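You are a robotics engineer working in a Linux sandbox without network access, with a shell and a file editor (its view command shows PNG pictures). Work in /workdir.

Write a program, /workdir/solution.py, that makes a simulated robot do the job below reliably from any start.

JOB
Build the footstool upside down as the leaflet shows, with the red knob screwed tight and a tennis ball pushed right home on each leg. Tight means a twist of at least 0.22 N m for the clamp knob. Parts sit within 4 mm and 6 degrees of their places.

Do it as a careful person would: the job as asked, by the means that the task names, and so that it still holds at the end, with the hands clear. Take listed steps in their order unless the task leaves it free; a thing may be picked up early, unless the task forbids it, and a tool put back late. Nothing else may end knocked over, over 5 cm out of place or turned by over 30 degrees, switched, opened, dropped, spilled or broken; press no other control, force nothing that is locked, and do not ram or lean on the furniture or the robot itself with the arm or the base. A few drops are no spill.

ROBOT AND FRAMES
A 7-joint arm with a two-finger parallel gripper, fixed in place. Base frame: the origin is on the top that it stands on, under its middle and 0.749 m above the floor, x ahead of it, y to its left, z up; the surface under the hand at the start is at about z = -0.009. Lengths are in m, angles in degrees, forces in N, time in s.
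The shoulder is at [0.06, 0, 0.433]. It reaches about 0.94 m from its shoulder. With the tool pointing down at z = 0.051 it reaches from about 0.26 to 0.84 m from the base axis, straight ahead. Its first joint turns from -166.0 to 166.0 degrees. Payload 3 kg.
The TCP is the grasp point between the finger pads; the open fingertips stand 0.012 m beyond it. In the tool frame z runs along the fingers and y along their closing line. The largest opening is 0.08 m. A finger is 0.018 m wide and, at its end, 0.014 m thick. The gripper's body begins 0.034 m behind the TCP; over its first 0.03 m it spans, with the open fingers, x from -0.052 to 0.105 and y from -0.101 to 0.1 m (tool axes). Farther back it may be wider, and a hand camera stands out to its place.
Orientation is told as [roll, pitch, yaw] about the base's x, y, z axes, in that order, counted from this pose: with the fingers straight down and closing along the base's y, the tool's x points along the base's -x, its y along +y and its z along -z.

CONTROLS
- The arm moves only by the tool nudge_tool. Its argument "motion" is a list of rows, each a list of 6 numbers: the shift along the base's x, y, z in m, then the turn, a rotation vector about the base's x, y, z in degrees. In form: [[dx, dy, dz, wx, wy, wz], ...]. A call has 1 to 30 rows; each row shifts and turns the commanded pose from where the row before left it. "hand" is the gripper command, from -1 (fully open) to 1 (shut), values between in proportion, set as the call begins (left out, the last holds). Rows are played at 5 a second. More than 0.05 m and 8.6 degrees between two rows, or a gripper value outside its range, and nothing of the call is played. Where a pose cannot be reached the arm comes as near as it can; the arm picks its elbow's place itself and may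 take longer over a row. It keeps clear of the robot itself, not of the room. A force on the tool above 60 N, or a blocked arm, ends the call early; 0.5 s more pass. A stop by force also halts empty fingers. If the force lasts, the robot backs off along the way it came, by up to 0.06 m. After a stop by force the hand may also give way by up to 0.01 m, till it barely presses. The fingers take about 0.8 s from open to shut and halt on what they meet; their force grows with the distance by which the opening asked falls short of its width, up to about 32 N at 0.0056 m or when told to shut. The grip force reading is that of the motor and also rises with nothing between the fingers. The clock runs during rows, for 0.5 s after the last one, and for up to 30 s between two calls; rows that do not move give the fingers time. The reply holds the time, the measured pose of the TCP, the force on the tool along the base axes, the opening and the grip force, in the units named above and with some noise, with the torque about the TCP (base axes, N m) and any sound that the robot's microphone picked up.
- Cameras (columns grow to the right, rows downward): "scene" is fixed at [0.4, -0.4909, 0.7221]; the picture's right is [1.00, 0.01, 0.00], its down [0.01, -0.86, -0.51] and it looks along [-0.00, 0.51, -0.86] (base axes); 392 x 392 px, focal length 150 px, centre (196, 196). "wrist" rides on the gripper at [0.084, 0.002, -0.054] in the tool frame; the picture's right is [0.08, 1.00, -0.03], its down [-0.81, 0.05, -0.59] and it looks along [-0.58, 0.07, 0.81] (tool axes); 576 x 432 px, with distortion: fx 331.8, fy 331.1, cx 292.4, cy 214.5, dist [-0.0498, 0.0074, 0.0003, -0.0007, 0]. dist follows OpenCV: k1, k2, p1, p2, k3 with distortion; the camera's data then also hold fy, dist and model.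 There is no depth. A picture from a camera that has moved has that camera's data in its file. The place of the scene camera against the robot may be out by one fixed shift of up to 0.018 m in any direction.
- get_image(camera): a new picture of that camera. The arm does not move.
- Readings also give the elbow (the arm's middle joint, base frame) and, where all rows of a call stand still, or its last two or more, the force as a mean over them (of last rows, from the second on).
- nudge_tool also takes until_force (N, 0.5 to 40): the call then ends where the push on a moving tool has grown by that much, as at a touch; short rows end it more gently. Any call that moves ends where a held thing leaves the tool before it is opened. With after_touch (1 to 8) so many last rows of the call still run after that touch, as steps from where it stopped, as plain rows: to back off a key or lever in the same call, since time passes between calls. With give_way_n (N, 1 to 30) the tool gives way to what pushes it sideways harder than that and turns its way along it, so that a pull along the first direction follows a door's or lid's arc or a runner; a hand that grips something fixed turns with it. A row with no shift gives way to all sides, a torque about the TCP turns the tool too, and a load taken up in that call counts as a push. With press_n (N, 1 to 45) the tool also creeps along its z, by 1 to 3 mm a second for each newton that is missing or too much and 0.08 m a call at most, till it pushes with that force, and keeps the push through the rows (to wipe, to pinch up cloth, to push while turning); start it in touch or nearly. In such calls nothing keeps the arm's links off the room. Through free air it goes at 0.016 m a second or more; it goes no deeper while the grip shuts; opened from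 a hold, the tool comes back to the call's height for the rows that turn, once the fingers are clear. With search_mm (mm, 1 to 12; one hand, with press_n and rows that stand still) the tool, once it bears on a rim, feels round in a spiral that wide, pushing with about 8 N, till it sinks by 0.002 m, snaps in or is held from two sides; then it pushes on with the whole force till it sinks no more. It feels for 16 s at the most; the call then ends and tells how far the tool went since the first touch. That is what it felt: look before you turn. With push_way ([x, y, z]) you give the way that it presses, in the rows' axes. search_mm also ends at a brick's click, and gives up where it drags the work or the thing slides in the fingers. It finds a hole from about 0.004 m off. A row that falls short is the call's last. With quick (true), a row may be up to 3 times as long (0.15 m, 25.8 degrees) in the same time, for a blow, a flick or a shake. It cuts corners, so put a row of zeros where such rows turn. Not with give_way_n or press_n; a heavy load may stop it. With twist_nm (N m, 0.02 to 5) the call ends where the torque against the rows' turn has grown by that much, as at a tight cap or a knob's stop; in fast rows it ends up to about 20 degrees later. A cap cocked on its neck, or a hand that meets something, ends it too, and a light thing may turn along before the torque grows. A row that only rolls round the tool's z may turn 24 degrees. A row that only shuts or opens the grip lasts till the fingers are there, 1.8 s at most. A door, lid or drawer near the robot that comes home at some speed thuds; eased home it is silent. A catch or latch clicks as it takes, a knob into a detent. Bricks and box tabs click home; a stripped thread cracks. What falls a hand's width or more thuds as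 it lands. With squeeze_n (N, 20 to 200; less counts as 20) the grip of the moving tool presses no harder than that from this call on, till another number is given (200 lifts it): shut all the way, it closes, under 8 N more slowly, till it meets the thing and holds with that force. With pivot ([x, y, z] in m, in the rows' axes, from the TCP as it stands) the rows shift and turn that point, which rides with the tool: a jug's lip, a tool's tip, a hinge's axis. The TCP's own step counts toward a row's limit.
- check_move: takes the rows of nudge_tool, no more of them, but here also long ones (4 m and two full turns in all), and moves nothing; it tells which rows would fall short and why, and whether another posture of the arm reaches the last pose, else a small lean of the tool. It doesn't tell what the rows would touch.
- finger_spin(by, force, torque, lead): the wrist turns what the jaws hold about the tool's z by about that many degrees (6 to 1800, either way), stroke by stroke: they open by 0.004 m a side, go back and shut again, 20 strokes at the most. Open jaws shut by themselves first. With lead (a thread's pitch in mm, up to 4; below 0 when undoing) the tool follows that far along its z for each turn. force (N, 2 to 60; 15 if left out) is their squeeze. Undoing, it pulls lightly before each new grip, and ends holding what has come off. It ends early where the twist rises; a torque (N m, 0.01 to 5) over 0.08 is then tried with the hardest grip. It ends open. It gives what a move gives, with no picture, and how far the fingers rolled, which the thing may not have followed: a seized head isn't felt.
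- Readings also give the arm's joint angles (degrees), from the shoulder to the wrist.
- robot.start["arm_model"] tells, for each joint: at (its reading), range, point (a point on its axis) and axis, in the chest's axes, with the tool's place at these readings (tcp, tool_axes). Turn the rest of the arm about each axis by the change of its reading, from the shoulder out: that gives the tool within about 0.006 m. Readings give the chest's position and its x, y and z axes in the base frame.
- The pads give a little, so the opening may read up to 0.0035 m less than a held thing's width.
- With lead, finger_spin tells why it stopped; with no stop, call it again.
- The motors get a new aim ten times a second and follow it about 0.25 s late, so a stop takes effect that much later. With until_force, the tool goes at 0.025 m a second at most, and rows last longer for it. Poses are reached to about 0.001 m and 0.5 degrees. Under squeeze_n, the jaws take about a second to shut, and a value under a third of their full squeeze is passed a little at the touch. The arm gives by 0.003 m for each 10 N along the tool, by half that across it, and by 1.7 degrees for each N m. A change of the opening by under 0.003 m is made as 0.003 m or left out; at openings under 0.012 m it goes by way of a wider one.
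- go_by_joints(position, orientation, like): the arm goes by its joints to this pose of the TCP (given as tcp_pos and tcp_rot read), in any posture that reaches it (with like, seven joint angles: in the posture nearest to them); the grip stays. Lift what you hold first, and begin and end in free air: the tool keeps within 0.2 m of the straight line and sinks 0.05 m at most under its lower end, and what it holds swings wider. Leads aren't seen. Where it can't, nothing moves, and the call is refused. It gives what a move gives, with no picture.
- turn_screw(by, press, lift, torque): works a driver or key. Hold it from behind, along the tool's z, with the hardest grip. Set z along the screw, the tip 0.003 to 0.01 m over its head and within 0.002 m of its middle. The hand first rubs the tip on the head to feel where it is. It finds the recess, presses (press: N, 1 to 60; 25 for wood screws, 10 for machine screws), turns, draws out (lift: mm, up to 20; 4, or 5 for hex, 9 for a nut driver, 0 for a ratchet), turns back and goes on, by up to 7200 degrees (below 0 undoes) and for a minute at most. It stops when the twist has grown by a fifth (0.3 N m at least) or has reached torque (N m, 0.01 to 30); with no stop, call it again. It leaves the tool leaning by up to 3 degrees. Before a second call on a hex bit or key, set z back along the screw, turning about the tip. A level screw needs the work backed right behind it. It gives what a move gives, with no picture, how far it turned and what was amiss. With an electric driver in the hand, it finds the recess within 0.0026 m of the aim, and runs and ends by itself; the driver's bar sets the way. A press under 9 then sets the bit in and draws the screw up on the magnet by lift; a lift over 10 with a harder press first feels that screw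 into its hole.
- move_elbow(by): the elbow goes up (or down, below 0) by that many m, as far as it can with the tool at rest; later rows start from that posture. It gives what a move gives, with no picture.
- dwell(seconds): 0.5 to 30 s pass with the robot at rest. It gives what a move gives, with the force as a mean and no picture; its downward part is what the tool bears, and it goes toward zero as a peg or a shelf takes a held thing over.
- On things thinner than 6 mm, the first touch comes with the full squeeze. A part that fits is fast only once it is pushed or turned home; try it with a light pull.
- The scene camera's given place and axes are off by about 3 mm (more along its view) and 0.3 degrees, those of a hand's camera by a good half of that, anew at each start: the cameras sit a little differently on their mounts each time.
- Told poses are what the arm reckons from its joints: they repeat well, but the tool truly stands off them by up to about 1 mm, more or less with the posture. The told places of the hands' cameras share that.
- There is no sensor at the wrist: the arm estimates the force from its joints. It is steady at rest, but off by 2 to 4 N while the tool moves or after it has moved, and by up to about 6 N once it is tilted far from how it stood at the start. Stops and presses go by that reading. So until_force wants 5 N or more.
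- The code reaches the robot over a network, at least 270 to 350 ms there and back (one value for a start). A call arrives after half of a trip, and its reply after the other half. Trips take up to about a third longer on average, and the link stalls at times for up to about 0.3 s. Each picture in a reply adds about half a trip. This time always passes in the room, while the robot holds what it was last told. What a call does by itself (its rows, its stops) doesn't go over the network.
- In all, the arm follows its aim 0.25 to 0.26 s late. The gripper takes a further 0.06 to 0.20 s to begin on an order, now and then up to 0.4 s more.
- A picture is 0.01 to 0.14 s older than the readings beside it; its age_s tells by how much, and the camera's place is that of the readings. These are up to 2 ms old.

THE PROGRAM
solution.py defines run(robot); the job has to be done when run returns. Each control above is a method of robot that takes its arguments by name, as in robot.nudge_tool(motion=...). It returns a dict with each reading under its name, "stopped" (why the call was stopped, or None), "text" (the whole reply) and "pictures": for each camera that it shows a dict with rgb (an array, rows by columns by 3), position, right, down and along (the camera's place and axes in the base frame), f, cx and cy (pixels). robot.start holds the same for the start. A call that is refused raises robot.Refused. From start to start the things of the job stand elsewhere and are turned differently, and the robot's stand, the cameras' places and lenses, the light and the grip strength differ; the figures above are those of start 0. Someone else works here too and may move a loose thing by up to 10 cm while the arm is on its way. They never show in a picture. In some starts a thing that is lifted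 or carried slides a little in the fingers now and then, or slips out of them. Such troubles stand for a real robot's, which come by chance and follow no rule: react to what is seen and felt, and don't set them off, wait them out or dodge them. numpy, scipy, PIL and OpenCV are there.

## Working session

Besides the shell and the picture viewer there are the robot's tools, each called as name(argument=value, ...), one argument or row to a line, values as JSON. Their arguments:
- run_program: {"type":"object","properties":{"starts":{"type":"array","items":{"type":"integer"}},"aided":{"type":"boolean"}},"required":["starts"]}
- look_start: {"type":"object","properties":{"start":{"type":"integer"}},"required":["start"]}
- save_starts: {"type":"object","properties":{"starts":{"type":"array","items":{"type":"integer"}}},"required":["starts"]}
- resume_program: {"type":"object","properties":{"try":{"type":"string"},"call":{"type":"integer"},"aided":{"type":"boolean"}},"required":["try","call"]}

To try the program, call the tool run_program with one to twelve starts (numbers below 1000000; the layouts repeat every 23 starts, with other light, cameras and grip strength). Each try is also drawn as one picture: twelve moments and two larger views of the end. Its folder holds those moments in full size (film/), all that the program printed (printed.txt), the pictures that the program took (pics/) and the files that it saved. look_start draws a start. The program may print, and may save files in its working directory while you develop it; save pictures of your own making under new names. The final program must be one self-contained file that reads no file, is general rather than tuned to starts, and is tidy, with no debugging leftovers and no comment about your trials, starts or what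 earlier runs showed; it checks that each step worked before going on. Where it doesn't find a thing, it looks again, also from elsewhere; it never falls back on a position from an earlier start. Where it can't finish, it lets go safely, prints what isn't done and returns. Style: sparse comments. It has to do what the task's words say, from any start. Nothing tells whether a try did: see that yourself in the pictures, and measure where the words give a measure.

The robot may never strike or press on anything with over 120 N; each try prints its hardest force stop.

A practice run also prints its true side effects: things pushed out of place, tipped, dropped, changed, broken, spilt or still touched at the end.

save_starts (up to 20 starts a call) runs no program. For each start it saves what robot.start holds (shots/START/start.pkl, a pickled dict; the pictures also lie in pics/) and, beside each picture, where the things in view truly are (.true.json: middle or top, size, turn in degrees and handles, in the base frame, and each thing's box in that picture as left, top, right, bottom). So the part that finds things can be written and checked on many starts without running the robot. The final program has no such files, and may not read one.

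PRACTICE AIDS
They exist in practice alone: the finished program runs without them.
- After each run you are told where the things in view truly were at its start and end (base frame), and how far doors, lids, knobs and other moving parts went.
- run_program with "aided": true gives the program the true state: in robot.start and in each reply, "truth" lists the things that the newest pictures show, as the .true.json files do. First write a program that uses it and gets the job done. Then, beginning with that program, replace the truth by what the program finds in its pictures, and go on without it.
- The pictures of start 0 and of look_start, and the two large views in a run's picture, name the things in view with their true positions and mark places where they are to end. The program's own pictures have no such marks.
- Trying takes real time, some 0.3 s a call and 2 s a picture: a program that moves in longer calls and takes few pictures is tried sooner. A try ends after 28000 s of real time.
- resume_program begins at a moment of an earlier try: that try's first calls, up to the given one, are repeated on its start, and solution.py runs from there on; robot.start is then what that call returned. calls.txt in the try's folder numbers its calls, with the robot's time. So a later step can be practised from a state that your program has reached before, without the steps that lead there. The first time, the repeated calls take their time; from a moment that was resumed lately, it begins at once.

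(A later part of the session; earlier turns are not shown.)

View /workdir/tmp/a.png

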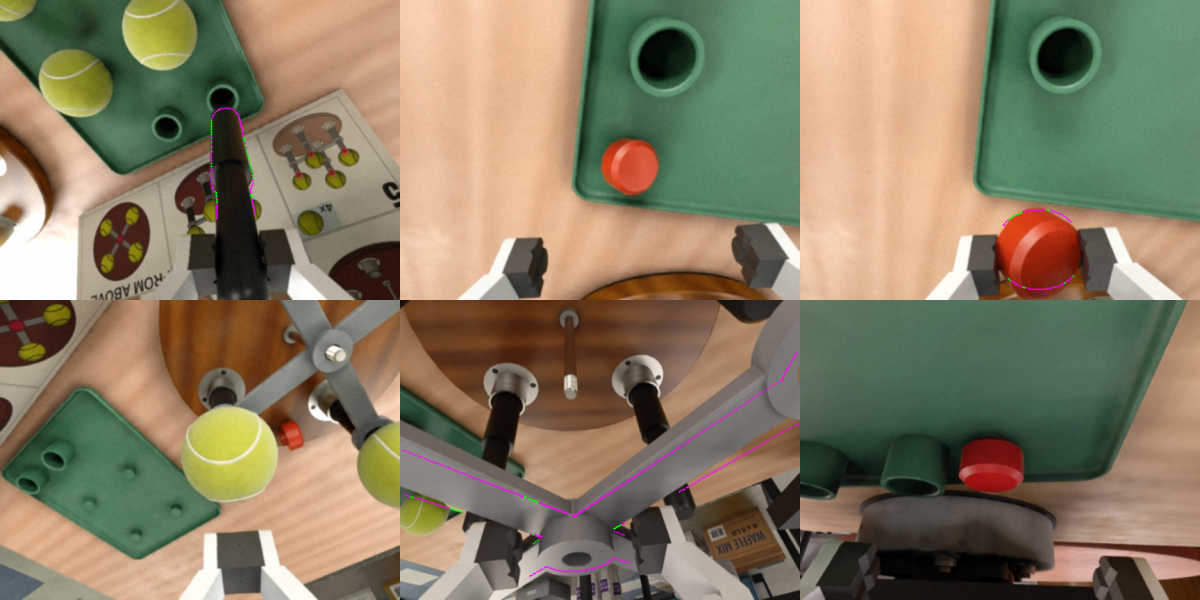

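```bash
cd /workdir/dev && wc -l src/*.py && cat src/1_geometry.py src/2_parts.py
```

```text
   80 src/1_geometry.py
   82 src/2_parts.py
  147 src/3_vision.py
  134 src/4_search.py
  240 src/5_arm.py
  453 src/6_job.py
 1136 total
"""Builds the footstool upside down: four legs, the cross brace, the clamp knob, four tennis balls."""
from dataclasses import dataclass, field, replace
from functools import cached_property

import cv2
import numpy as np
from scipy.linalg import block_diag
from scipy.spatial.transform import Rotation

UP = np.array([0.0, 0.0, 1.0])
DOWN = np.diag([-1.0, 1.0, -1.0])


# ---------------------------------------------------------------- geometry

def norm(v):
    return np.linalg.norm(v, axis=-1)


def unit(v):
    return v / np.maximum(norm(v), 1e-12)[..., None]


def dot(a, b):
    return np.sum(a * b, -1)


def apart(a, b):
    """Distance as seen from above."""
    return norm((a - b)[..., :2])


def at_height(p, z):
    return np.array([p[0], p[1], z])


def heading(v):
    return np.degrees(np.arctan2(v[..., 1], v[..., 0]))


def between(a, b):
    return np.degrees(np.arccos(np.clip(dot(a, b), -1, 1)))


def turn(axis, degrees):
    a = np.radians(degrees)
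    i, j = (axis + 1) % 3, (axis + 2) % 3
    m = np.zeros(np.shape(a) + (3, 3))
    m[..., axis, axis] = 1
    m[..., i, i] = m[..., j, j] = np.cos(a)
    m[..., j, i] = np.sin(a)
    m[..., i, j] = -np.sin(a)
    return m


def rotation(vector):
    return Rotation.from_rotvec(vector).as_matrix()


def turned(a, b):
    """The rotation vector, in degrees, from axes a to axes b."""
    return Rotation.from_matrix(b @ np.swapaxes(a, -1, -2)).as_rotvec(degrees=True)


def swing(a, b):
    """The shortest rotation that takes direction a to direction b."""
    return rotation(unit(np.cross(a, b) + [1e-9, 0, 0]) * np.radians(between(a, b)))


def attitude(yaw, pitch):
    """Tool axes for a yaw and a lean about the closing line."""
    return turn(2, yaw) @ turn(1, pitch) @ DOWN


def circle(radius, z=0.0, count=48, start=0.0):
    return turn(2, start + np.arange(count) * 360 / count) @ np.array([radius, 0, z])


def combinations(*axes):
    return [a.ravel() for a in np.meshgrid(*axes, indexing='ij')]
# ---------------------------------------------------------------- the parts, at scale 1, from the middle of their feet

SOCKETS = circle(0.0884, count=4, start=45)
SEAT_RADIUS, SEAT_TOP, SOCKET_FLOOR, SOCKET_RIM, ROD_TOP = 0.13, 0.02, 0.023, 0.053, 0.132
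LEG_LENGTH, LEG_SHOULDER = 0.154, 0.082
BRACE_HEIGHT = 0.015
KNOB_HEIGHT = 0.022
BALL_RADIUS, BALL_MIDDLE = 0.0312, 0.0285
TRAY_FLOOR = 0.004
LEAFLET = np.array([0.203, 0.093, 0.256])  # half width, half depth, height; it leans back toward +y


def lathe(*profile):
    return np.vstack([circle(radius, z) for radius, z in profile])


def block(xs, ys, zs):
    return np.stack(combinations(xs, ys, zs), -1)


def brace_pieces():
    section = block([0.01, 0.017], [0], [0.008])
    ring = [np.vstack([section @ turn(2, a + step).T for step in (0, 10, 20)]) for a in range(0, 360, 20)]
    arm = block([0, 0.075], [-0.0085, 0.0085], [0.0065])
    return ([lathe((0.012, 0.007), (0.012, BRACE_HEIGHT))] + [arm @ turn(2, heading(s)).T for s in SOCKETS]
            + [piece + s for s in SOCKETS for piece in ring])


# Each outline is that of a union of convex pieces. The seat is known by its sockets' flanges.
PIECES = {
    'seat': [circle(0.026, SOCKET_FLOOR) + s for s in SOCKETS],
    'leg': [lathe((0.0108, 0), (0.0118, 0.002), (0.0118, LEG_SHOULDER)),
            lathe((0.009, LEG_SHOULDER), (0.009, 0.1503), (0.0065, LEG_LENGTH))],
    'brace': brace_pieces(),
    'knob': [lathe((0.0164, 0.006), (0.0164, 0.019), (0.013, KNOB_HEIGHT))],
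    'ball': [lathe(*[(BALL_RADIUS * np.sin(a), BALL_RADIUS * np.cos(a)) for a in np.linspace(0, np.pi, 25)])],
}
# Mirror-like pieces: they hide what is behind them, but give no outline.
MIRRORS = {
    'seat': [lathe((0.016, SEAT_TOP), (0.016, SOCKET_RIM)) + s for s in SOCKETS]
    + [lathe((0.004, SEAT_TOP), (0.004, ROD_TOP))],
}
# Round-ended rods (from, to, radius) that cover a part as an obstacle.
RODS = {
    'seat': [(s + UP * SEAT_TOP, s + UP * 0.042, 0.018) for s in SOCKETS] + [(UP * SEAT_TOP, UP * 0.128, 0.005)],
    'leg': [(UP * 0.01, UP * 0.144, 0.011)],
    'brace': [(1.06 * s + UP * 0.006, -1.06 * s + UP * 0.006, 0.011) for s in SOCKETS[:2]],
    'knob': [(UP * 0.012, UP * 0.012, 0.017)],
    'ball': [(UP * 0, UP * 0, 0.032)],
}
MIDDLE = {'seat': SEAT_TOP, 'leg': LEG_LENGTH / 2, 'brace': BRACE_HEIGHT / 2, 'knob': KNOB_HEIGHT / 2, 'ball': 0.0}


@dataclass(eq=False)
class Thing:
    """A part's pose. A ball counts from its centre, with its hole toward -z."""
    kind: str
    p: np.ndarray
    rot: np.ndarray = field(default_factory=lambda: np.eye(3))
    scale: float = 1.0
    support: float = 0.0

    def place(self, points):
        return self.p + self.scale * np.asarray(points) @ self.rot.T

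    @property
    def axis(self):
        return self.rot[:, 2]

    @property
    def tilt(self):
        return between(self.axis, UP)

    @property
    def middle(self):
        return self.place(UP * MIDDLE[self.kind])

    def moved(self, rot, shift):
        return replace(self, p=rot @ self.p + shift, rot=rot @ self.rot)

    def varied(self, change):
        return replace(self, p=self.p + change[:3], rot=rotation(change[3:6]) @ self.rot, scale=self.scale + change[6])
```

```bash
cd /workdir/dev && cat src/3_vision.py src/4_search.py
```

```text
# ---------------------------------------------------------------- measuring in pictures

FINGER = [block([-0.011, 0.011], [-0.001, 0.016], [-0.013, 0.013]),
          np.vstack([block([-0.011, 0.011], [0, 0.017], [0.012]), block([-0.013, 0.013], [0, 0.029], [-0.025, -0.04])])]


class View:
    """A picture of the wrist camera. `mount` corrects the camera's told place and axes; all views share it."""

    def __init__(self, picture, tcp, tool, gap, mount):
        self.rgb = cv2.GaussianBlur(np.asarray(picture['rgb'], np.float32), (0, 0), 0.7)
        self.size = np.array(self.rgb.shape[1::-1])
        self.told_eye = np.array(picture['position'], float)
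        axes = np.array([picture['right'], picture['down'], picture['along']], float).T
        self.told_axes = Rotation.from_matrix(axes).as_matrix()
        self.focal = np.array([picture['f'], picture.get('fy', picture['f'])])
        self.centre = np.array([picture['cx'], picture['cy']]) - 0.5
        self.distortion = picture.get('dist', np.zeros(5))
        self.tcp, self.tool, self.mount = tcp, tool, mount
        self.fingers = [tcp + ((f + [0, gap / 2, 0]) * [1, side, 1]) @ tool.T for f in FINGER for side in (-1, 1)]

    @property
    def eye(self):
        return self.told_eye + self.told_axes @ self.mount[:3]

    def pixels(self, points, change=0.0):
        mount = self.mount + change
        c = ((points - self.told_eye) @ self.told_axes - mount[:3]) @ rotation(mount[3:])
        depth = np.maximum(c[..., 2], 0.01)
        x, y = c[..., 0] / depth, c[..., 1] / depth
        k1, k2, p1, p2, k3 = self.distortion
        r = np.minimum(x * x + y * y, 2.0)
        gain = 1 + r * (k1 + r * (k2 + r * k3)) + 2 * (p1 * y + p2 * x)
        return np.stack([x * gain + p2 * r, y * gain + p1 * r], -1) * self.focal + self.centre

    def mask(self, pieces, margin=0):
        mask = np.zeros(self.rgb.shape[:2], np.uint8)
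        for piece in pieces:
            cv2.fillConvexPoly(mask, cv2.convexHull(np.round(self.pixels(piece)).astype(np.int32)), 1)
        return cv2.dilate(mask, np.ones((2 * margin + 1,) * 2, np.uint8)) > 0

    @cached_property
    def blind(self):
        blind = self.mask(self.fingers, 4)
        blind[:3] = blind[-3:] = blind[:, :3] = blind[:, -3:] = True
        return blind

    @cached_property
    def cues(self):
        """For each kind a picture that is higher by about 1 or more on such a thing than around it."""
        light = np.log(self.rgb + 10)
        r, g, b = np.moveaxis(light, -1, 0)
        metal = (light.min(-1) - 0.6 * light.max(-1)) / 0.25
        detail = np.abs(b - cv2.GaussianBlur(b, (0, 0), 3))
        return {'ball': (g - b - 1.5 * np.maximum(r - g, 0) - 1.5 * np.maximum(g - r - 0.15, 0)) / 0.35,
                'knob': (r - g - 0.5 * np.abs(g - b)) / 0.3,
                'leg': -light.max(-1) / 0.5,
                'leaflet': np.minimum(light.min(-1) - np.maximum(light.max(-1), np.median(r) - 0.4), -0.15) / 0.2,
                'print': np.minimum(cv2.GaussianBlur(np.minimum(detail, 0.2), (0, 0), 8) / 0.08, 1),
                'brace': metal, 'seat': metal}

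    def nearest(self, image, uv):
        i = np.clip(np.round(uv), 0, self.size - 1).astype(int)
        return image[i[..., 1], i[..., 0]]

    def outline(self, thing, others=()):
        """Points on the thing's unhidden outline, and their outward normals in the picture."""
        pieces = [thing.place(piece) for piece in PIECES[thing.kind]]
        points, normals = [], []
        for piece in pieces:
            uv = self.pixels(piece)
            order = cv2.convexHull(uv.astype(np.float32), returnPoints=False)[:, 0]
            order = np.append(order, order[0])
            sides = np.diff(uv[order], axis=0)
            run = np.append(0, np.cumsum(norm(sides)))
            stations = np.arange(min(1.5, run[-1] / 2), run[-1], 3.0)
            points.append(np.stack([np.interp(stations, run, c) for c in piece[order].T], -1))
            normals.append(unit(sides[np.searchsorted(run, stations) - 1])[:, ::-1] * [1, -1])
        points, normals = np.vstack(points), np.vstack(normals)
        screens = [t.place(piece) for t in others if t.kind != 'seat' for piece in PIECES.get(t.kind, ())]
        screens += [t.place(piece) for t in (thing, *others) for piece in MIRRORS.get(t.kind, ())]
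        uv = self.pixels(points)
        hidden = self.nearest(self.mask(pieces), uv + 2 * normals) | self.nearest(self.blind | self.mask(screens, 2), uv)
        return points[~hidden], normals[~hidden]

    def edges(self, kind, uv, normals, reach):
        """For each point, how far along its normal an edge of that kind of thing lies (NaN: nowhere)."""
        steps = np.arange(-reach - 3, reach + 3.1, 0.5)
        where = (uv[:, None] + steps[:, None] * normals[:, None]).astype(np.float32)
        colour, cue = (cv2.remap(image, where, None, cv2.INTER_CUBIC, borderMode=cv2.BORDER_REPLICATE)
                       for image in (self.rgb, self.cues[kind]))
        slope = norm(colour[:, 7:-5] - colour[:, 5:-7])
        total = np.cumsum(cue, 1)
        fall = (total[:, 5:-7] - total[:, :-12] - total[:, 11:-1] + total[:, 6:-6]) / 5
        before, here, after = slope[:, :-2], slope[:, 1:-1], slope[:, 2:]
        steps, fall = steps[7:-7], fall[:, 1:-1]
        merit = np.sqrt(here) * np.minimum(fall, 1.5) * np.exp(-(steps / reach) ** 2)
        merit *= (here >= before) & (here > after) & (here > 3) & (fall > 0.2)
        peak = steps + 0.25 * (after - before) / np.maximum(2 * here - before - after, 1e-6)
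        return np.where(merit.max(1) > 0, peak[np.arange(len(uv)), merit.argmax(1)], np.nan)


def leeway(across=0.02, height=0.0, lean=0.0, yaw=0.0, scale=0.0):
    """Rows of likely changes to a thing: shift, turn and scale."""
    return np.diag([across, across, height, *np.radians([lean, lean, yaw]), scale])


def fit(guess, views, freedom, others=(), reach=0.006, calibrate=False):
    """Moves the guess till its outline lies on the pictures' edges; `support` is the share of it that does."""
    mount, swell = slice(7, 13), 13  # blur makes an outline look a little wider or narrower all round
    free = block_diag(freedom, calibrate * np.diag([0.002, 0.002, 0.003, 0.003, 0.003, 0.003]), 0.5)
    free = free[free.any(1)]
    x = np.zeros(len(free))
    support = 0.0
    for narrowing in (1, 1, 0.6, 0.35, 0.2, 0):
        thing = guess.varied(x @ free)
        matches, wanted = [], 0
        for view in views:
            points, normals = view.outline(thing, others)
            if len(points) < 8:
                continue
            uv = view.pixels(points, (x @ free)[mount])
            width = np.clip(round(narrowing * reach * view.focal[0] / norm(thing.middle - view.eye)), 3, 30)
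            offsets = view.edges(thing.kind, uv, normals, width)
            ok = np.isfinite(offsets)
            local = (points[ok] - thing.p) @ thing.rot / thing.scale
            matches.append((view, local, normals[ok], dot(uv, normals)[ok] + offsets[ok], np.full(ok.sum(), width / 4)))
            wanted += len(points)
        if sum(len(match[1]) for match in matches) < 10:
            return replace(guess, support=0.0)

        def misses(x):
            change = x @ free
            trial = guess.varied(change)
            return np.concatenate([dot(view.pixels(trial.place(local), change[mount]), normals) + change[swell] - goal
                                   for view, local, normals, goal, _ in matches])

        tolerance = np.concatenate([match[4] for match in matches])
        miss = misses(x)
        slopes = np.stack([misses(x + 1e-3 * e) - miss for e in np.eye(len(x))], -1) / 1e-3
        for _ in range(6):
            weighted = slopes.T * 0.25 / (1 + (miss / tolerance) ** 2)
            step = np.linalg.solve(weighted @ slopes + np.eye(len(x)), -weighted @ miss - x)
            x, miss = x + step, miss + slopes @ step
        support = np.sum(np.abs(miss) < 1.3) / wanted
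    views[0].mount += (x @ free)[mount]
    return replace(guess.varied(x @ free), support=support)
# ---------------------------------------------------------------- finding things

GRID = 0.004


def contrast(kind, views, places, probes):
    """Mean cue step from the inner to the outer probe points round each place, over the views that show them."""
    total, count = np.zeros(len(places)), np.zeros(len(places))
    for view in views:
        shown = ~view.nearest(view.blind, view.pixels(places))
        if not shown.any():
            continue
        here = places[shown, None]
        inner, outer = (view.pixels(here + offsets) for offsets in probes(unit(here - view.eye)))
        valid = ~(view.nearest(view.blind, inner) | view.nearest(view.blind, outer))
        step = view.nearest(view.cues[kind], inner) - view.nearest(view.cues[kind], outer)
        total[shown] += np.mean(np.clip(step, -1, 1) * valid, 1)
        count[shown] += np.mean(valid, 1)
    return total / (count + 0.06 * len(views))


def average(cue, views, points):
    """Mean of cue(view) over the last axis of points and over the views that show them."""
    total = count = 0
    for view in views:
        uv = view.pixels(points)
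        shown = ~view.nearest(view.blind, uv)
        total, count = total + np.sum(view.nearest(cue(view), uv) * shown, -1), count + np.sum(shown, -1)
    return total / np.maximum(count, 1)


def flat_probes(inner, outer):
    return lambda sight: (circle(inner, count=8), circle(outer, count=8))


def round_probes(inner, outer):
    def probes(sight):
        side = unit(np.cross(sight, [1.0, 0.0, 0.0]))
        ring = circle(1, count=10)
        ring = ring[:, :1] * side + ring[:, 1:2] * np.cross(sight, side)
        return inner * ring, outer * ring
    return probes


def rod_probes(axis):
    def probes(sight):
        side = unit(np.cross(sight, axis))
        stations = np.linspace(-0.045, 0.07, 6)[:, None] * axis
        beyond = stations[-1] + 0.018 * np.cross(side, sight)
        return (np.vstack([stations, stations, stations[-1], stations[-1]]),
                np.concatenate([stations + 0.017 * side, stations - 0.017 * side, beyond, beyond], 1))
    return probes


def patch(centre, radius, z, step=GRID):
    steps = np.arange(-radius, radius + step / 2, step)
    return block(centre[0] + steps, centre[1] + steps, [z]), len(steps)


def peaks(score, places, spacing, count, least):
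    score, found = score.copy(), []
    while len(found) < count and score.max() > least:
        found.append(score.argmax())
        score[apart(places, places[found[-1]]) < spacing] = -1
    return found


def candidates(kind, views, centre, radius, floor, scale):
    """Likely poses of upright things of a kind that stand at about that height, best first."""
    height, probes = {'seat': (SOCKET_FLOOR, flat_probes(0.02, 0.034)),
                      'brace': (0.008, flat_probes(0.0135, 0.023)),
                      'leg': (LEG_LENGTH / 2, rod_probes(UP)),
                      'knob': (0.015, round_probes(0.008, 0.024)),
                      'ball': (BALL_MIDDLE, round_probes(0.022, 0.038))}[kind]
    places, side = patch(centre, radius, floor + height * scale)
    score = contrast(kind, views, places, probes)
    yaw = np.zeros(len(places))
    if kind in ('seat', 'brace'):
        yaws = np.arange(0, 90, 3)
        shifts = np.round(-scale * SOCKETS @ turn(2, -yaws) / GRID).astype(int)[..., :2]
        corners = np.array([[np.roll(score.reshape(side, side), s, (0, 1)).ravel() for s in four] for four in shifts])
        squares = (corners.min(1) + corners.mean(1)) / 2
        score, yaw = squares.max(0), yaws[squares.argmax(0)]
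    feet = places if kind == 'ball' else places - UP * height * scale
    return [Thing(kind, feet[i], turn(2, yaw[i]), scale, score[i]) for i in peaks(score, places, 0.024, 14, 0.3)]


def find_leaflet(views, seat, balls):
    """The leaflet faces the balls and the seat; it is known by its colourless paper against the table."""
    edge = np.vstack([block(np.linspace(-0.8, 0.8, 8), [-1], [0]), block([-0.8, 0, 0.8], [1], [0]),
                      block([-1, 1], [-0.7, 0, 0.7], [0]), block([-1, 1], [-0.5], [0.3]), block([-1, 1], [0], [0.6])])
    rims = edge * LEAFLET + np.array([-0.015, 0.02])[:, None, None] * np.trunc(edge)
    face = np.vstack([block(np.linspace(-0.7, 0.7, 5), [1.6 * z - 1], [z]) for z in (0.25, 0.5, 0.75)]) * LEAFLET

    def best(centre, radius, step, yaw):
        rot = turn(2, yaw)
        places = patch(centre, radius, seat.p[2], step)[0]
        to_seat, to_balls = (seat.p - places) @ rot, (balls - places) @ rot
        places = places[(np.abs(to_seat[:, 1] + 0.25) < 0.13) & (apart(to_balls, [0, -0.27, 0]) < 0.13)]
        if not len(places):
            return Thing('leaflet', centre)
        score = contrast('leaflet', views, places, lambda sight: rims @ rot.T)
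        score *= np.minimum(average(lambda view: view.cues['print'], views, places[:, None] + face @ rot.T), 0.7) ** 2
        return Thing('leaflet', places[score.argmax()], rot, support=score.max())

    rough = max((best(balls, 0.4, 0.014, yaw) for yaw in range(0, 360, 6)), key=lambda t: t.support)
    yaws = heading(rough.rot[:, 0]) + np.arange(-6, 7, 2)
    return max((best(rough.p, 0.02, 0.005, yaw) for yaw in yaws), key=lambda t: t.support)


SURE = {'seat': 0.8, 'leg': 0.55, 'brace': 0.7, 'knob': 0.75, 'ball': 0.7}
COLOUR = {'leg': -8.8, 'knob': 1.2, 'ball': 1.4}


def coloured(thing, views):
    """Share of the thing's middle, over all views, that has the colour of its kind."""
    if thing.kind not in COLOUR:
        return 1.0
    a, b, radius = RODS[thing.kind][0]
    points = thing.place(np.linspace(a, b, 12) + circle(radius / 3, count=12))
    return average(lambda view: view.cues[thing.kind] > COLOUR[thing.kind], views, points)


def detect(kind, views, centre, radius, table, scale, known=()):
    """The things of a kind round that place, other than the known ones, surest first."""
    freedom = leeway(height=0.002, yaw=5 * (kind == 'brace'))
    guesses = candidates(kind, views, centre, radius, table + 0.75 * TRAY_FLOOR, scale)
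    fits = [fit(guess, views, freedom, known) for guess in guesses if coloured(guess, views) > 0.5]
    found = []
    for thing in sorted(fits, key=lambda t: -t.support):
        taken = any(distance(thing.middle) < 0.008 for other in (*known, *found) for distance in solids(other))
        if thing.support > SURE[kind] and coloured(thing, views) > 0.6 and not taken:
            found.append(thing)
    return found
```

```bash
cd /workdir/dev && cat src/5_arm.py
```

```text
# ---------------------------------------------------------------- the arm's postures and ways

SHOULDER = np.array([0.06, 0.0, 0.433])
UPPER, CRANK, FORE, WRIST, TOOL = 0.316, 0.0825, 0.384, 0.088, 0.207
LIMITS = np.array([[-164, 164], [-99, 99], [-164, 164], [34, 174], [-164, 164], [-33, 179], [-209, 119]], float)
TWISTS = np.array([0, *np.outer([8, 18, 30, 45, 60, 75, 90, 105], [1, -1]).ravel()])
FINGERTIP, PALM, WIDE = 0.012, 0.034, 0.08


def outward(p):
    return unit(at_height(p - SHOULDER, 0))


def forward(q):
    """TCP, tool axes, and the centres of balls that cover the forearm and the elbow."""
    upper = turn(2, q[..., 0]) @ turn(1, q[..., 1]) @ turn(2, q[..., 2])
    fore = upper @ turn(1, q[..., 3])
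    hand = fore @ turn(2, q[..., 4]) @ turn(1, q[..., 5])
    elbow = SHOULDER + upper @ [CRANK, 0, UPPER]
    wrist = elbow + fore @ [-CRANK, 0, FORE]
    links = [wrist - d * fore[..., 2] for d in (0, 0.2, 0.26, 0.32)]
    links += [wrist - d * fore[..., 2] + 0.07 * hand[..., 1] for d in (0, 0.07, 0.14)]
    links += [elbow + d * fore[..., 1] for d in (-0.05, 0.05)]
    return wrist + hand @ [-WRIST, 0, TOOL], hand @ turn(2, q[..., 6]), np.stack(links, -2)


def inverse(tcp, tool, twist):
    """Joint angles for a pose, and how far the elbow swings out, with the wrist set `twist` round the tool's axis."""
    def angle(u, v, axis):
        return np.degrees(np.arctan2(dot(np.cross(u, v), axis), dot(u, v)))

    def lean(own, other, length):
        return np.arccos((own ** 2 + reach ** 2 - other ** 2) / (2 * own * reach)) + np.arctan2(CRANK, length)

    z = tool[..., 2]
    hub = tcp - TOOL * z - SHOULDER
    a, b = np.hypot(UPPER, CRANK), np.hypot(FORE, CRANK)
    twist = np.radians(twist)[..., None]
    pin = unit(np.cross(z, np.cross(np.cross(UP, hub), z)))
    pin = np.cos(twist) * pin + np.sin(twist) * np.cross(z, pin)
    wrist = hub + WRIST * np.cross(pin, z)
    reach, line = np.clip(norm(wrist), 0.1, a + b - 1e-6)[..., None], unit(wrist)
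    left = unit(np.cross(UP, line))
    over = np.cross(line, left)
    leans = lean(a, b, UPPER), -lean(b, a, FORE)
    u, v, w = (dot(pin, axis)[..., None] for axis in (over, left, line))
    swivel = np.arctan2(u, v) + np.arcsin(np.clip(w / np.tan(leans[1]) / np.hypot(u, v), -1, 1))
    hinge = np.cos(swivel) * left + np.sin(swivel) * over
    upper, fore = (np.cos(x) * line + np.sin(x) * np.cross(line, hinge) for x in leans)
    first = unit(np.cross(UP, upper) + 1e-9 * hinge)
    first *= np.sign(dot(first, hinge))[..., None]
    return np.stack([angle(np.array([0.0, 1.0, 0.0]), first, UP), angle(UP, upper, first), angle(first, hinge, upper),
                     angle(upper, fore, hinge) % 360, angle(hinge, pin, fore), angle(fore, z, pin),
                     (angle(pin, tool[..., 1], z) + 225) % 360 - 225], -1), np.degrees(swivel[..., 0])


def hand_shape(gap, held=None):
    """Balls (x, y, z, radius) in the tool frame that cover the hand and what it holds."""
    finger = ((0.007, 0.003, 0.009), (0.01, -0.012, 0.011), (0.014, -0.027, 0.013))
    balls = [(0, side * (gap / 2 + y), z, r) for side in (-1, 1) for y, z, r in finger]
    balls += [(x, y, -0.049, 0.015) for x in (-0.01, 0.01) for y in np.linspace(-0.087, 0.087, 9)]
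    balls += [(0, y, -0.08, 0.032) for y in np.linspace(-0.075, 0.075, 5)]
    balls += [(0.093, 0, -0.068, 0.03), (0.065, 0, -0.1, 0.025)]
    balls += [(-0.035, y, -0.085, 0.025) for y in (-0.05, 0, 0.05)]
    balls += [(0, 0, z, 0.052) for z in (-0.13, -0.18, -0.24)]
    for a, b, r in RODS[held.kind] if held else ():
        balls += [(*p, r) for p in held.place(np.linspace(a, b, 1 + int(norm(b - a) / 0.02)))]
    return np.array(balls)


def rod(a, b, radius):
    def distance(p):
        along = np.clip((p - a) @ (b - a) / max(dot(b - a, b - a), 1e-9), 0, 1)
        return norm(p - a - along[..., None] * (b - a)) - radius
    return distance


def box(centre, half, rot=np.eye(3)):
    def distance(p):
        d = np.abs((p - centre) @ rot) - half
        return norm(np.maximum(d, 0)) + np.minimum(d.max(-1), 0)
    return distance


def drum(top, radius):
    return lambda p: np.maximum(apart(p, top) - radius, p[..., 2] - top[2])


def solids(thing):
    """Distance functions of a thing as an obstacle."""
    if thing.kind == 'leaflet':
        return [box(thing.place([0, -0.019, 0.128]), [0.215, 0.01, 0.155], thing.rot @ turn(0, -30)),
                box(thing.place([0, 0.04, 0.08]), [0.18, 0.055, 0.08], thing.rot)]
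    rods = [rod(thing.place(a), thing.place(b), r) for a, b, r in RODS[thing.kind]]
    return rods + [drum(thing.middle, SEAT_RADIUS * thing.scale)] * (thing.kind == 'seat')


STAND = [drum(at_height(SHOULDER, 0.5), 0.1), drum(np.array([-0.165, 0.175, 2.0]), 0.04),
         box([-0.025, 0.04, 0.05], [0.178, 0.178, 0.05])]


def clearance(q, shape, obstacles):
    tcp, tool, links = forward(q)
    centres = np.concatenate([tcp[..., None, :] + shape[:, :3] @ np.swapaxes(tool, -1, -2), links], -2)
    radii = np.append(shape[:, 3], np.full(links.shape[-2], 0.06))
    return np.min([(distance(centres) - radii).min(-1) for distance in obstacles], 0)


def postures(ways, tools, shape, obstacles, now, room=0.0):
    """For each way (TCP places under one attitude) the cost of its best posture, and that posture at its first place."""
    tcp = ways[:, None] + np.zeros((len(TWISTS), 1, 1))
    tool = np.broadcast_to(tools[:, None, None], tcp.shape + (3,))
    q, swivel = inverse(tcp, tool, TWISTS[:, None])
    swivel = np.abs(swivel).max(2)
    reached, axes, _ = forward(q)
    slack = np.minimum(q - LIMITS[:, 0], LIMITS[:, 1] - q).min((2, 3))
    ok = (norm(reached - tcp).max(2) < 5e-4) & (np.abs(axes - tool).max((2, 3, 4)) < 4e-3) & (slack > 1.5)
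    ok &= np.abs(np.diff(q, axis=2)).max((2, 3), initial=0) < 45
    ok &= swivel < 50
    clear = np.full(ok.shape, -1.0)
    clear[ok] = clearance(q[ok], shape, obstacles).min(-1) - room
    cost = swivel / 10 + np.abs(TWISTS) / 100 + np.maximum(12 - slack, 0) / 2 + np.maximum(0.02 - clear, 0) * 600
    cost += np.abs(q[:, :, 0] - now).max(-1) / 100
    cost[clear < -0.002] = np.inf
    return cost.min(1), q[np.arange(len(q)), cost.argmin(1), 0]


def route(start, goal, shape, obstacles):
    """Postures to pass through: the direct way if it is clear, else the lowest detour that is."""
    def raised(q):
        high = np.array([heading(forward(q)[0] - SHOULDER), -5, 0, 115, 0, 70, q[6]])
        return [q - lift * np.eye(7)[1] for lift in (0, 7, 14, 26)] + [(q + high) / 2, high]

    def shortfall(a, b, at_a, at_b):
        share = np.linspace(0, 1, 40)
        wanted = np.minimum(0.025, np.minimum(at_a + 0.1 * share, at_b + 0.1 * (1 - share)))
        return max(0.0, np.max(wanted - clearance(a + share[:, None] * (b - a), shape, obstacles)))

    def stages(q):
        room = [clearance(via, shape, obstacles) - 0.004 for via in raised(q)]
        return [(via, at, i + 2000 * shortfall(q, via, room[0] - 0.1 * (i == 0), at))
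                for i, (via, at) in enumerate(zip(raised(q), room))]

    ends = stages(goal)
    options = [(up + down + 2000 * shortfall(a, b, at_a, at_b), a, b)
               for a, at_a, up in stages(start) for b, at_b, down in ends]
    stops = [start, *min(options, key=lambda option: option[0])[1:], goal]
    return [q for a, b in zip(stops, stops[1:]) if np.any(a != b) for q in stretches(a, b)]


def stretches(a, b):
    """Splits a move by joints into parts that each keep near the straight line, so that the arm takes no other way."""
    path = forward(np.linspace(a, b, 9))[0]
    if norm(path - np.linspace(path[0], path[-1], 9)).max() < 0.045:
        return [b]
    return stretches(a, (a + b) / 2) + stretches((a + b) / 2, b)


# ---------------------------------------------------------------- the robot

class Setback(Exception):
    """A step did not work; it may be tried again."""


class Arm:
    def __init__(self, robot):
        self.robot = robot
        self.mount = np.zeros(6)
        self.read(robot.start)
        self.aim = self.tcp, self.tool  # the commanded pose, from which rows count
        first = self.view()
        self.camera = (first.eye - self.tcp) @ self.tool
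        self.sight = unit(first.told_axes @ [0, -0.1, 1]) @ self.tool

    def read(self, reply):
        self.reply = reply
        self.tcp = np.array(reply['tcp_pos'], float)
        self.tool = Rotation.from_euler('xyz', reply['tcp_rot'], degrees=True).as_matrix() @ DOWN
        self.q = np.array(reply['joint angles'], float)
        self.gap = reply['finger_gap']

    def call(self, control, aim, **arguments):
        """Returns why the call was stopped, if it was."""
        try:
            self.read(getattr(self.robot, control)(**arguments))
        except self.robot.Refused as refusal:
            raise Setback(f'{control} was refused: {refusal}') from refusal
        arrived = norm(self.tcp - aim[0]) < 0.0016 and np.abs(self.tool - aim[1]).max() < 0.012
        self.aim = aim if arrived and not self.reply['stopped'] else (self.tcp, self.tool)
        return self.reply['stopped']

    def view(self):
        picture = self.robot.get_image(camera='wrist')['pictures']['wrist']
        return View(picture, self.tcp, self.tool, self.gap, self.mount)

    def move(self, tcp, tool=None, step=0.02, turn_step=6.0, **options):
        tool = self.aim[1] if tool is None else tool
        way = np.append(tcp - self.aim[0], turned(self.aim[1], tool))
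        rows = int(np.clip(np.ceil(max(norm(way[:3]) / step, norm(way[3:]) / turn_step)), 1, 30))
        return self.call('nudge_tool', (tcp, tool), motion=[(way / rows).tolist()] * rows, **options)

    def rise(self, height, **options):
        return self.move(self.aim[0] + height * UP, **options)

    def settle(self, tcp, tool):
        for _ in range(2):
            if norm(tcp - self.aim[0]) > 0.0003 or np.abs(tool - self.aim[1]).max() > 0.002:
                self.move(tcp, tool)

    def hold_still(self, rows, **options):
        return self.call('nudge_tool', self.aim, motion=[[0.0] * 6] * rows, **options)

    def open(self, gap):
        if abs(gap - self.gap) > 0.002:
            self.hold_still(1, hand=float(1 - 2 * min(gap, WIDE) / WIDE), squeeze_n=200)

    def shut(self, squeeze=200):
        self.hold_still(1, hand=1.0, squeeze_n=squeeze)

    def press(self, force, rows=8):
        return self.hold_still(rows, press_n=force, push_way=[0, 0, -1])

    def go(self, q):
        tcp, tool, _ = forward(q)
        orientation = Rotation.from_matrix(tool @ DOWN).as_euler('xyz', degrees=True)
        return self.call('go_by_joints', (tcp, tool), position=tcp.tolist(), orientation=orientation.tolist(), like=q.tolist())

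    def glide(self, q):
        """The same way as `go`, but slowly."""
        tcp, tool, _ = forward(np.linspace(self.q, q, 21))
        rows = 20 * max(norm(np.diff(tcp, axis=0)).max() / 0.018, norm(turned(tool[:-1], tool[1:])).max() / 6)
        for part in np.array_split(np.linspace(self.q, q, int(rows) + 2)[1:], int(rows) // 20 + 1):
            tcp, tool = (np.concatenate([[now], later]) for now, later in zip(self.aim, forward(part)))
            motion = np.hstack([np.diff(tcp, axis=0), turned(tool[:-1], tool[1:])])
            stopped = self.call('nudge_tool', (tcp[-1], tool[-1]), motion=motion.tolist())
            if not stopped and np.abs(self.q - part[-1])[3:].max() > 6:
                stopped = self.go(part[-1])
            if stopped:
                return stopped
        return None
```

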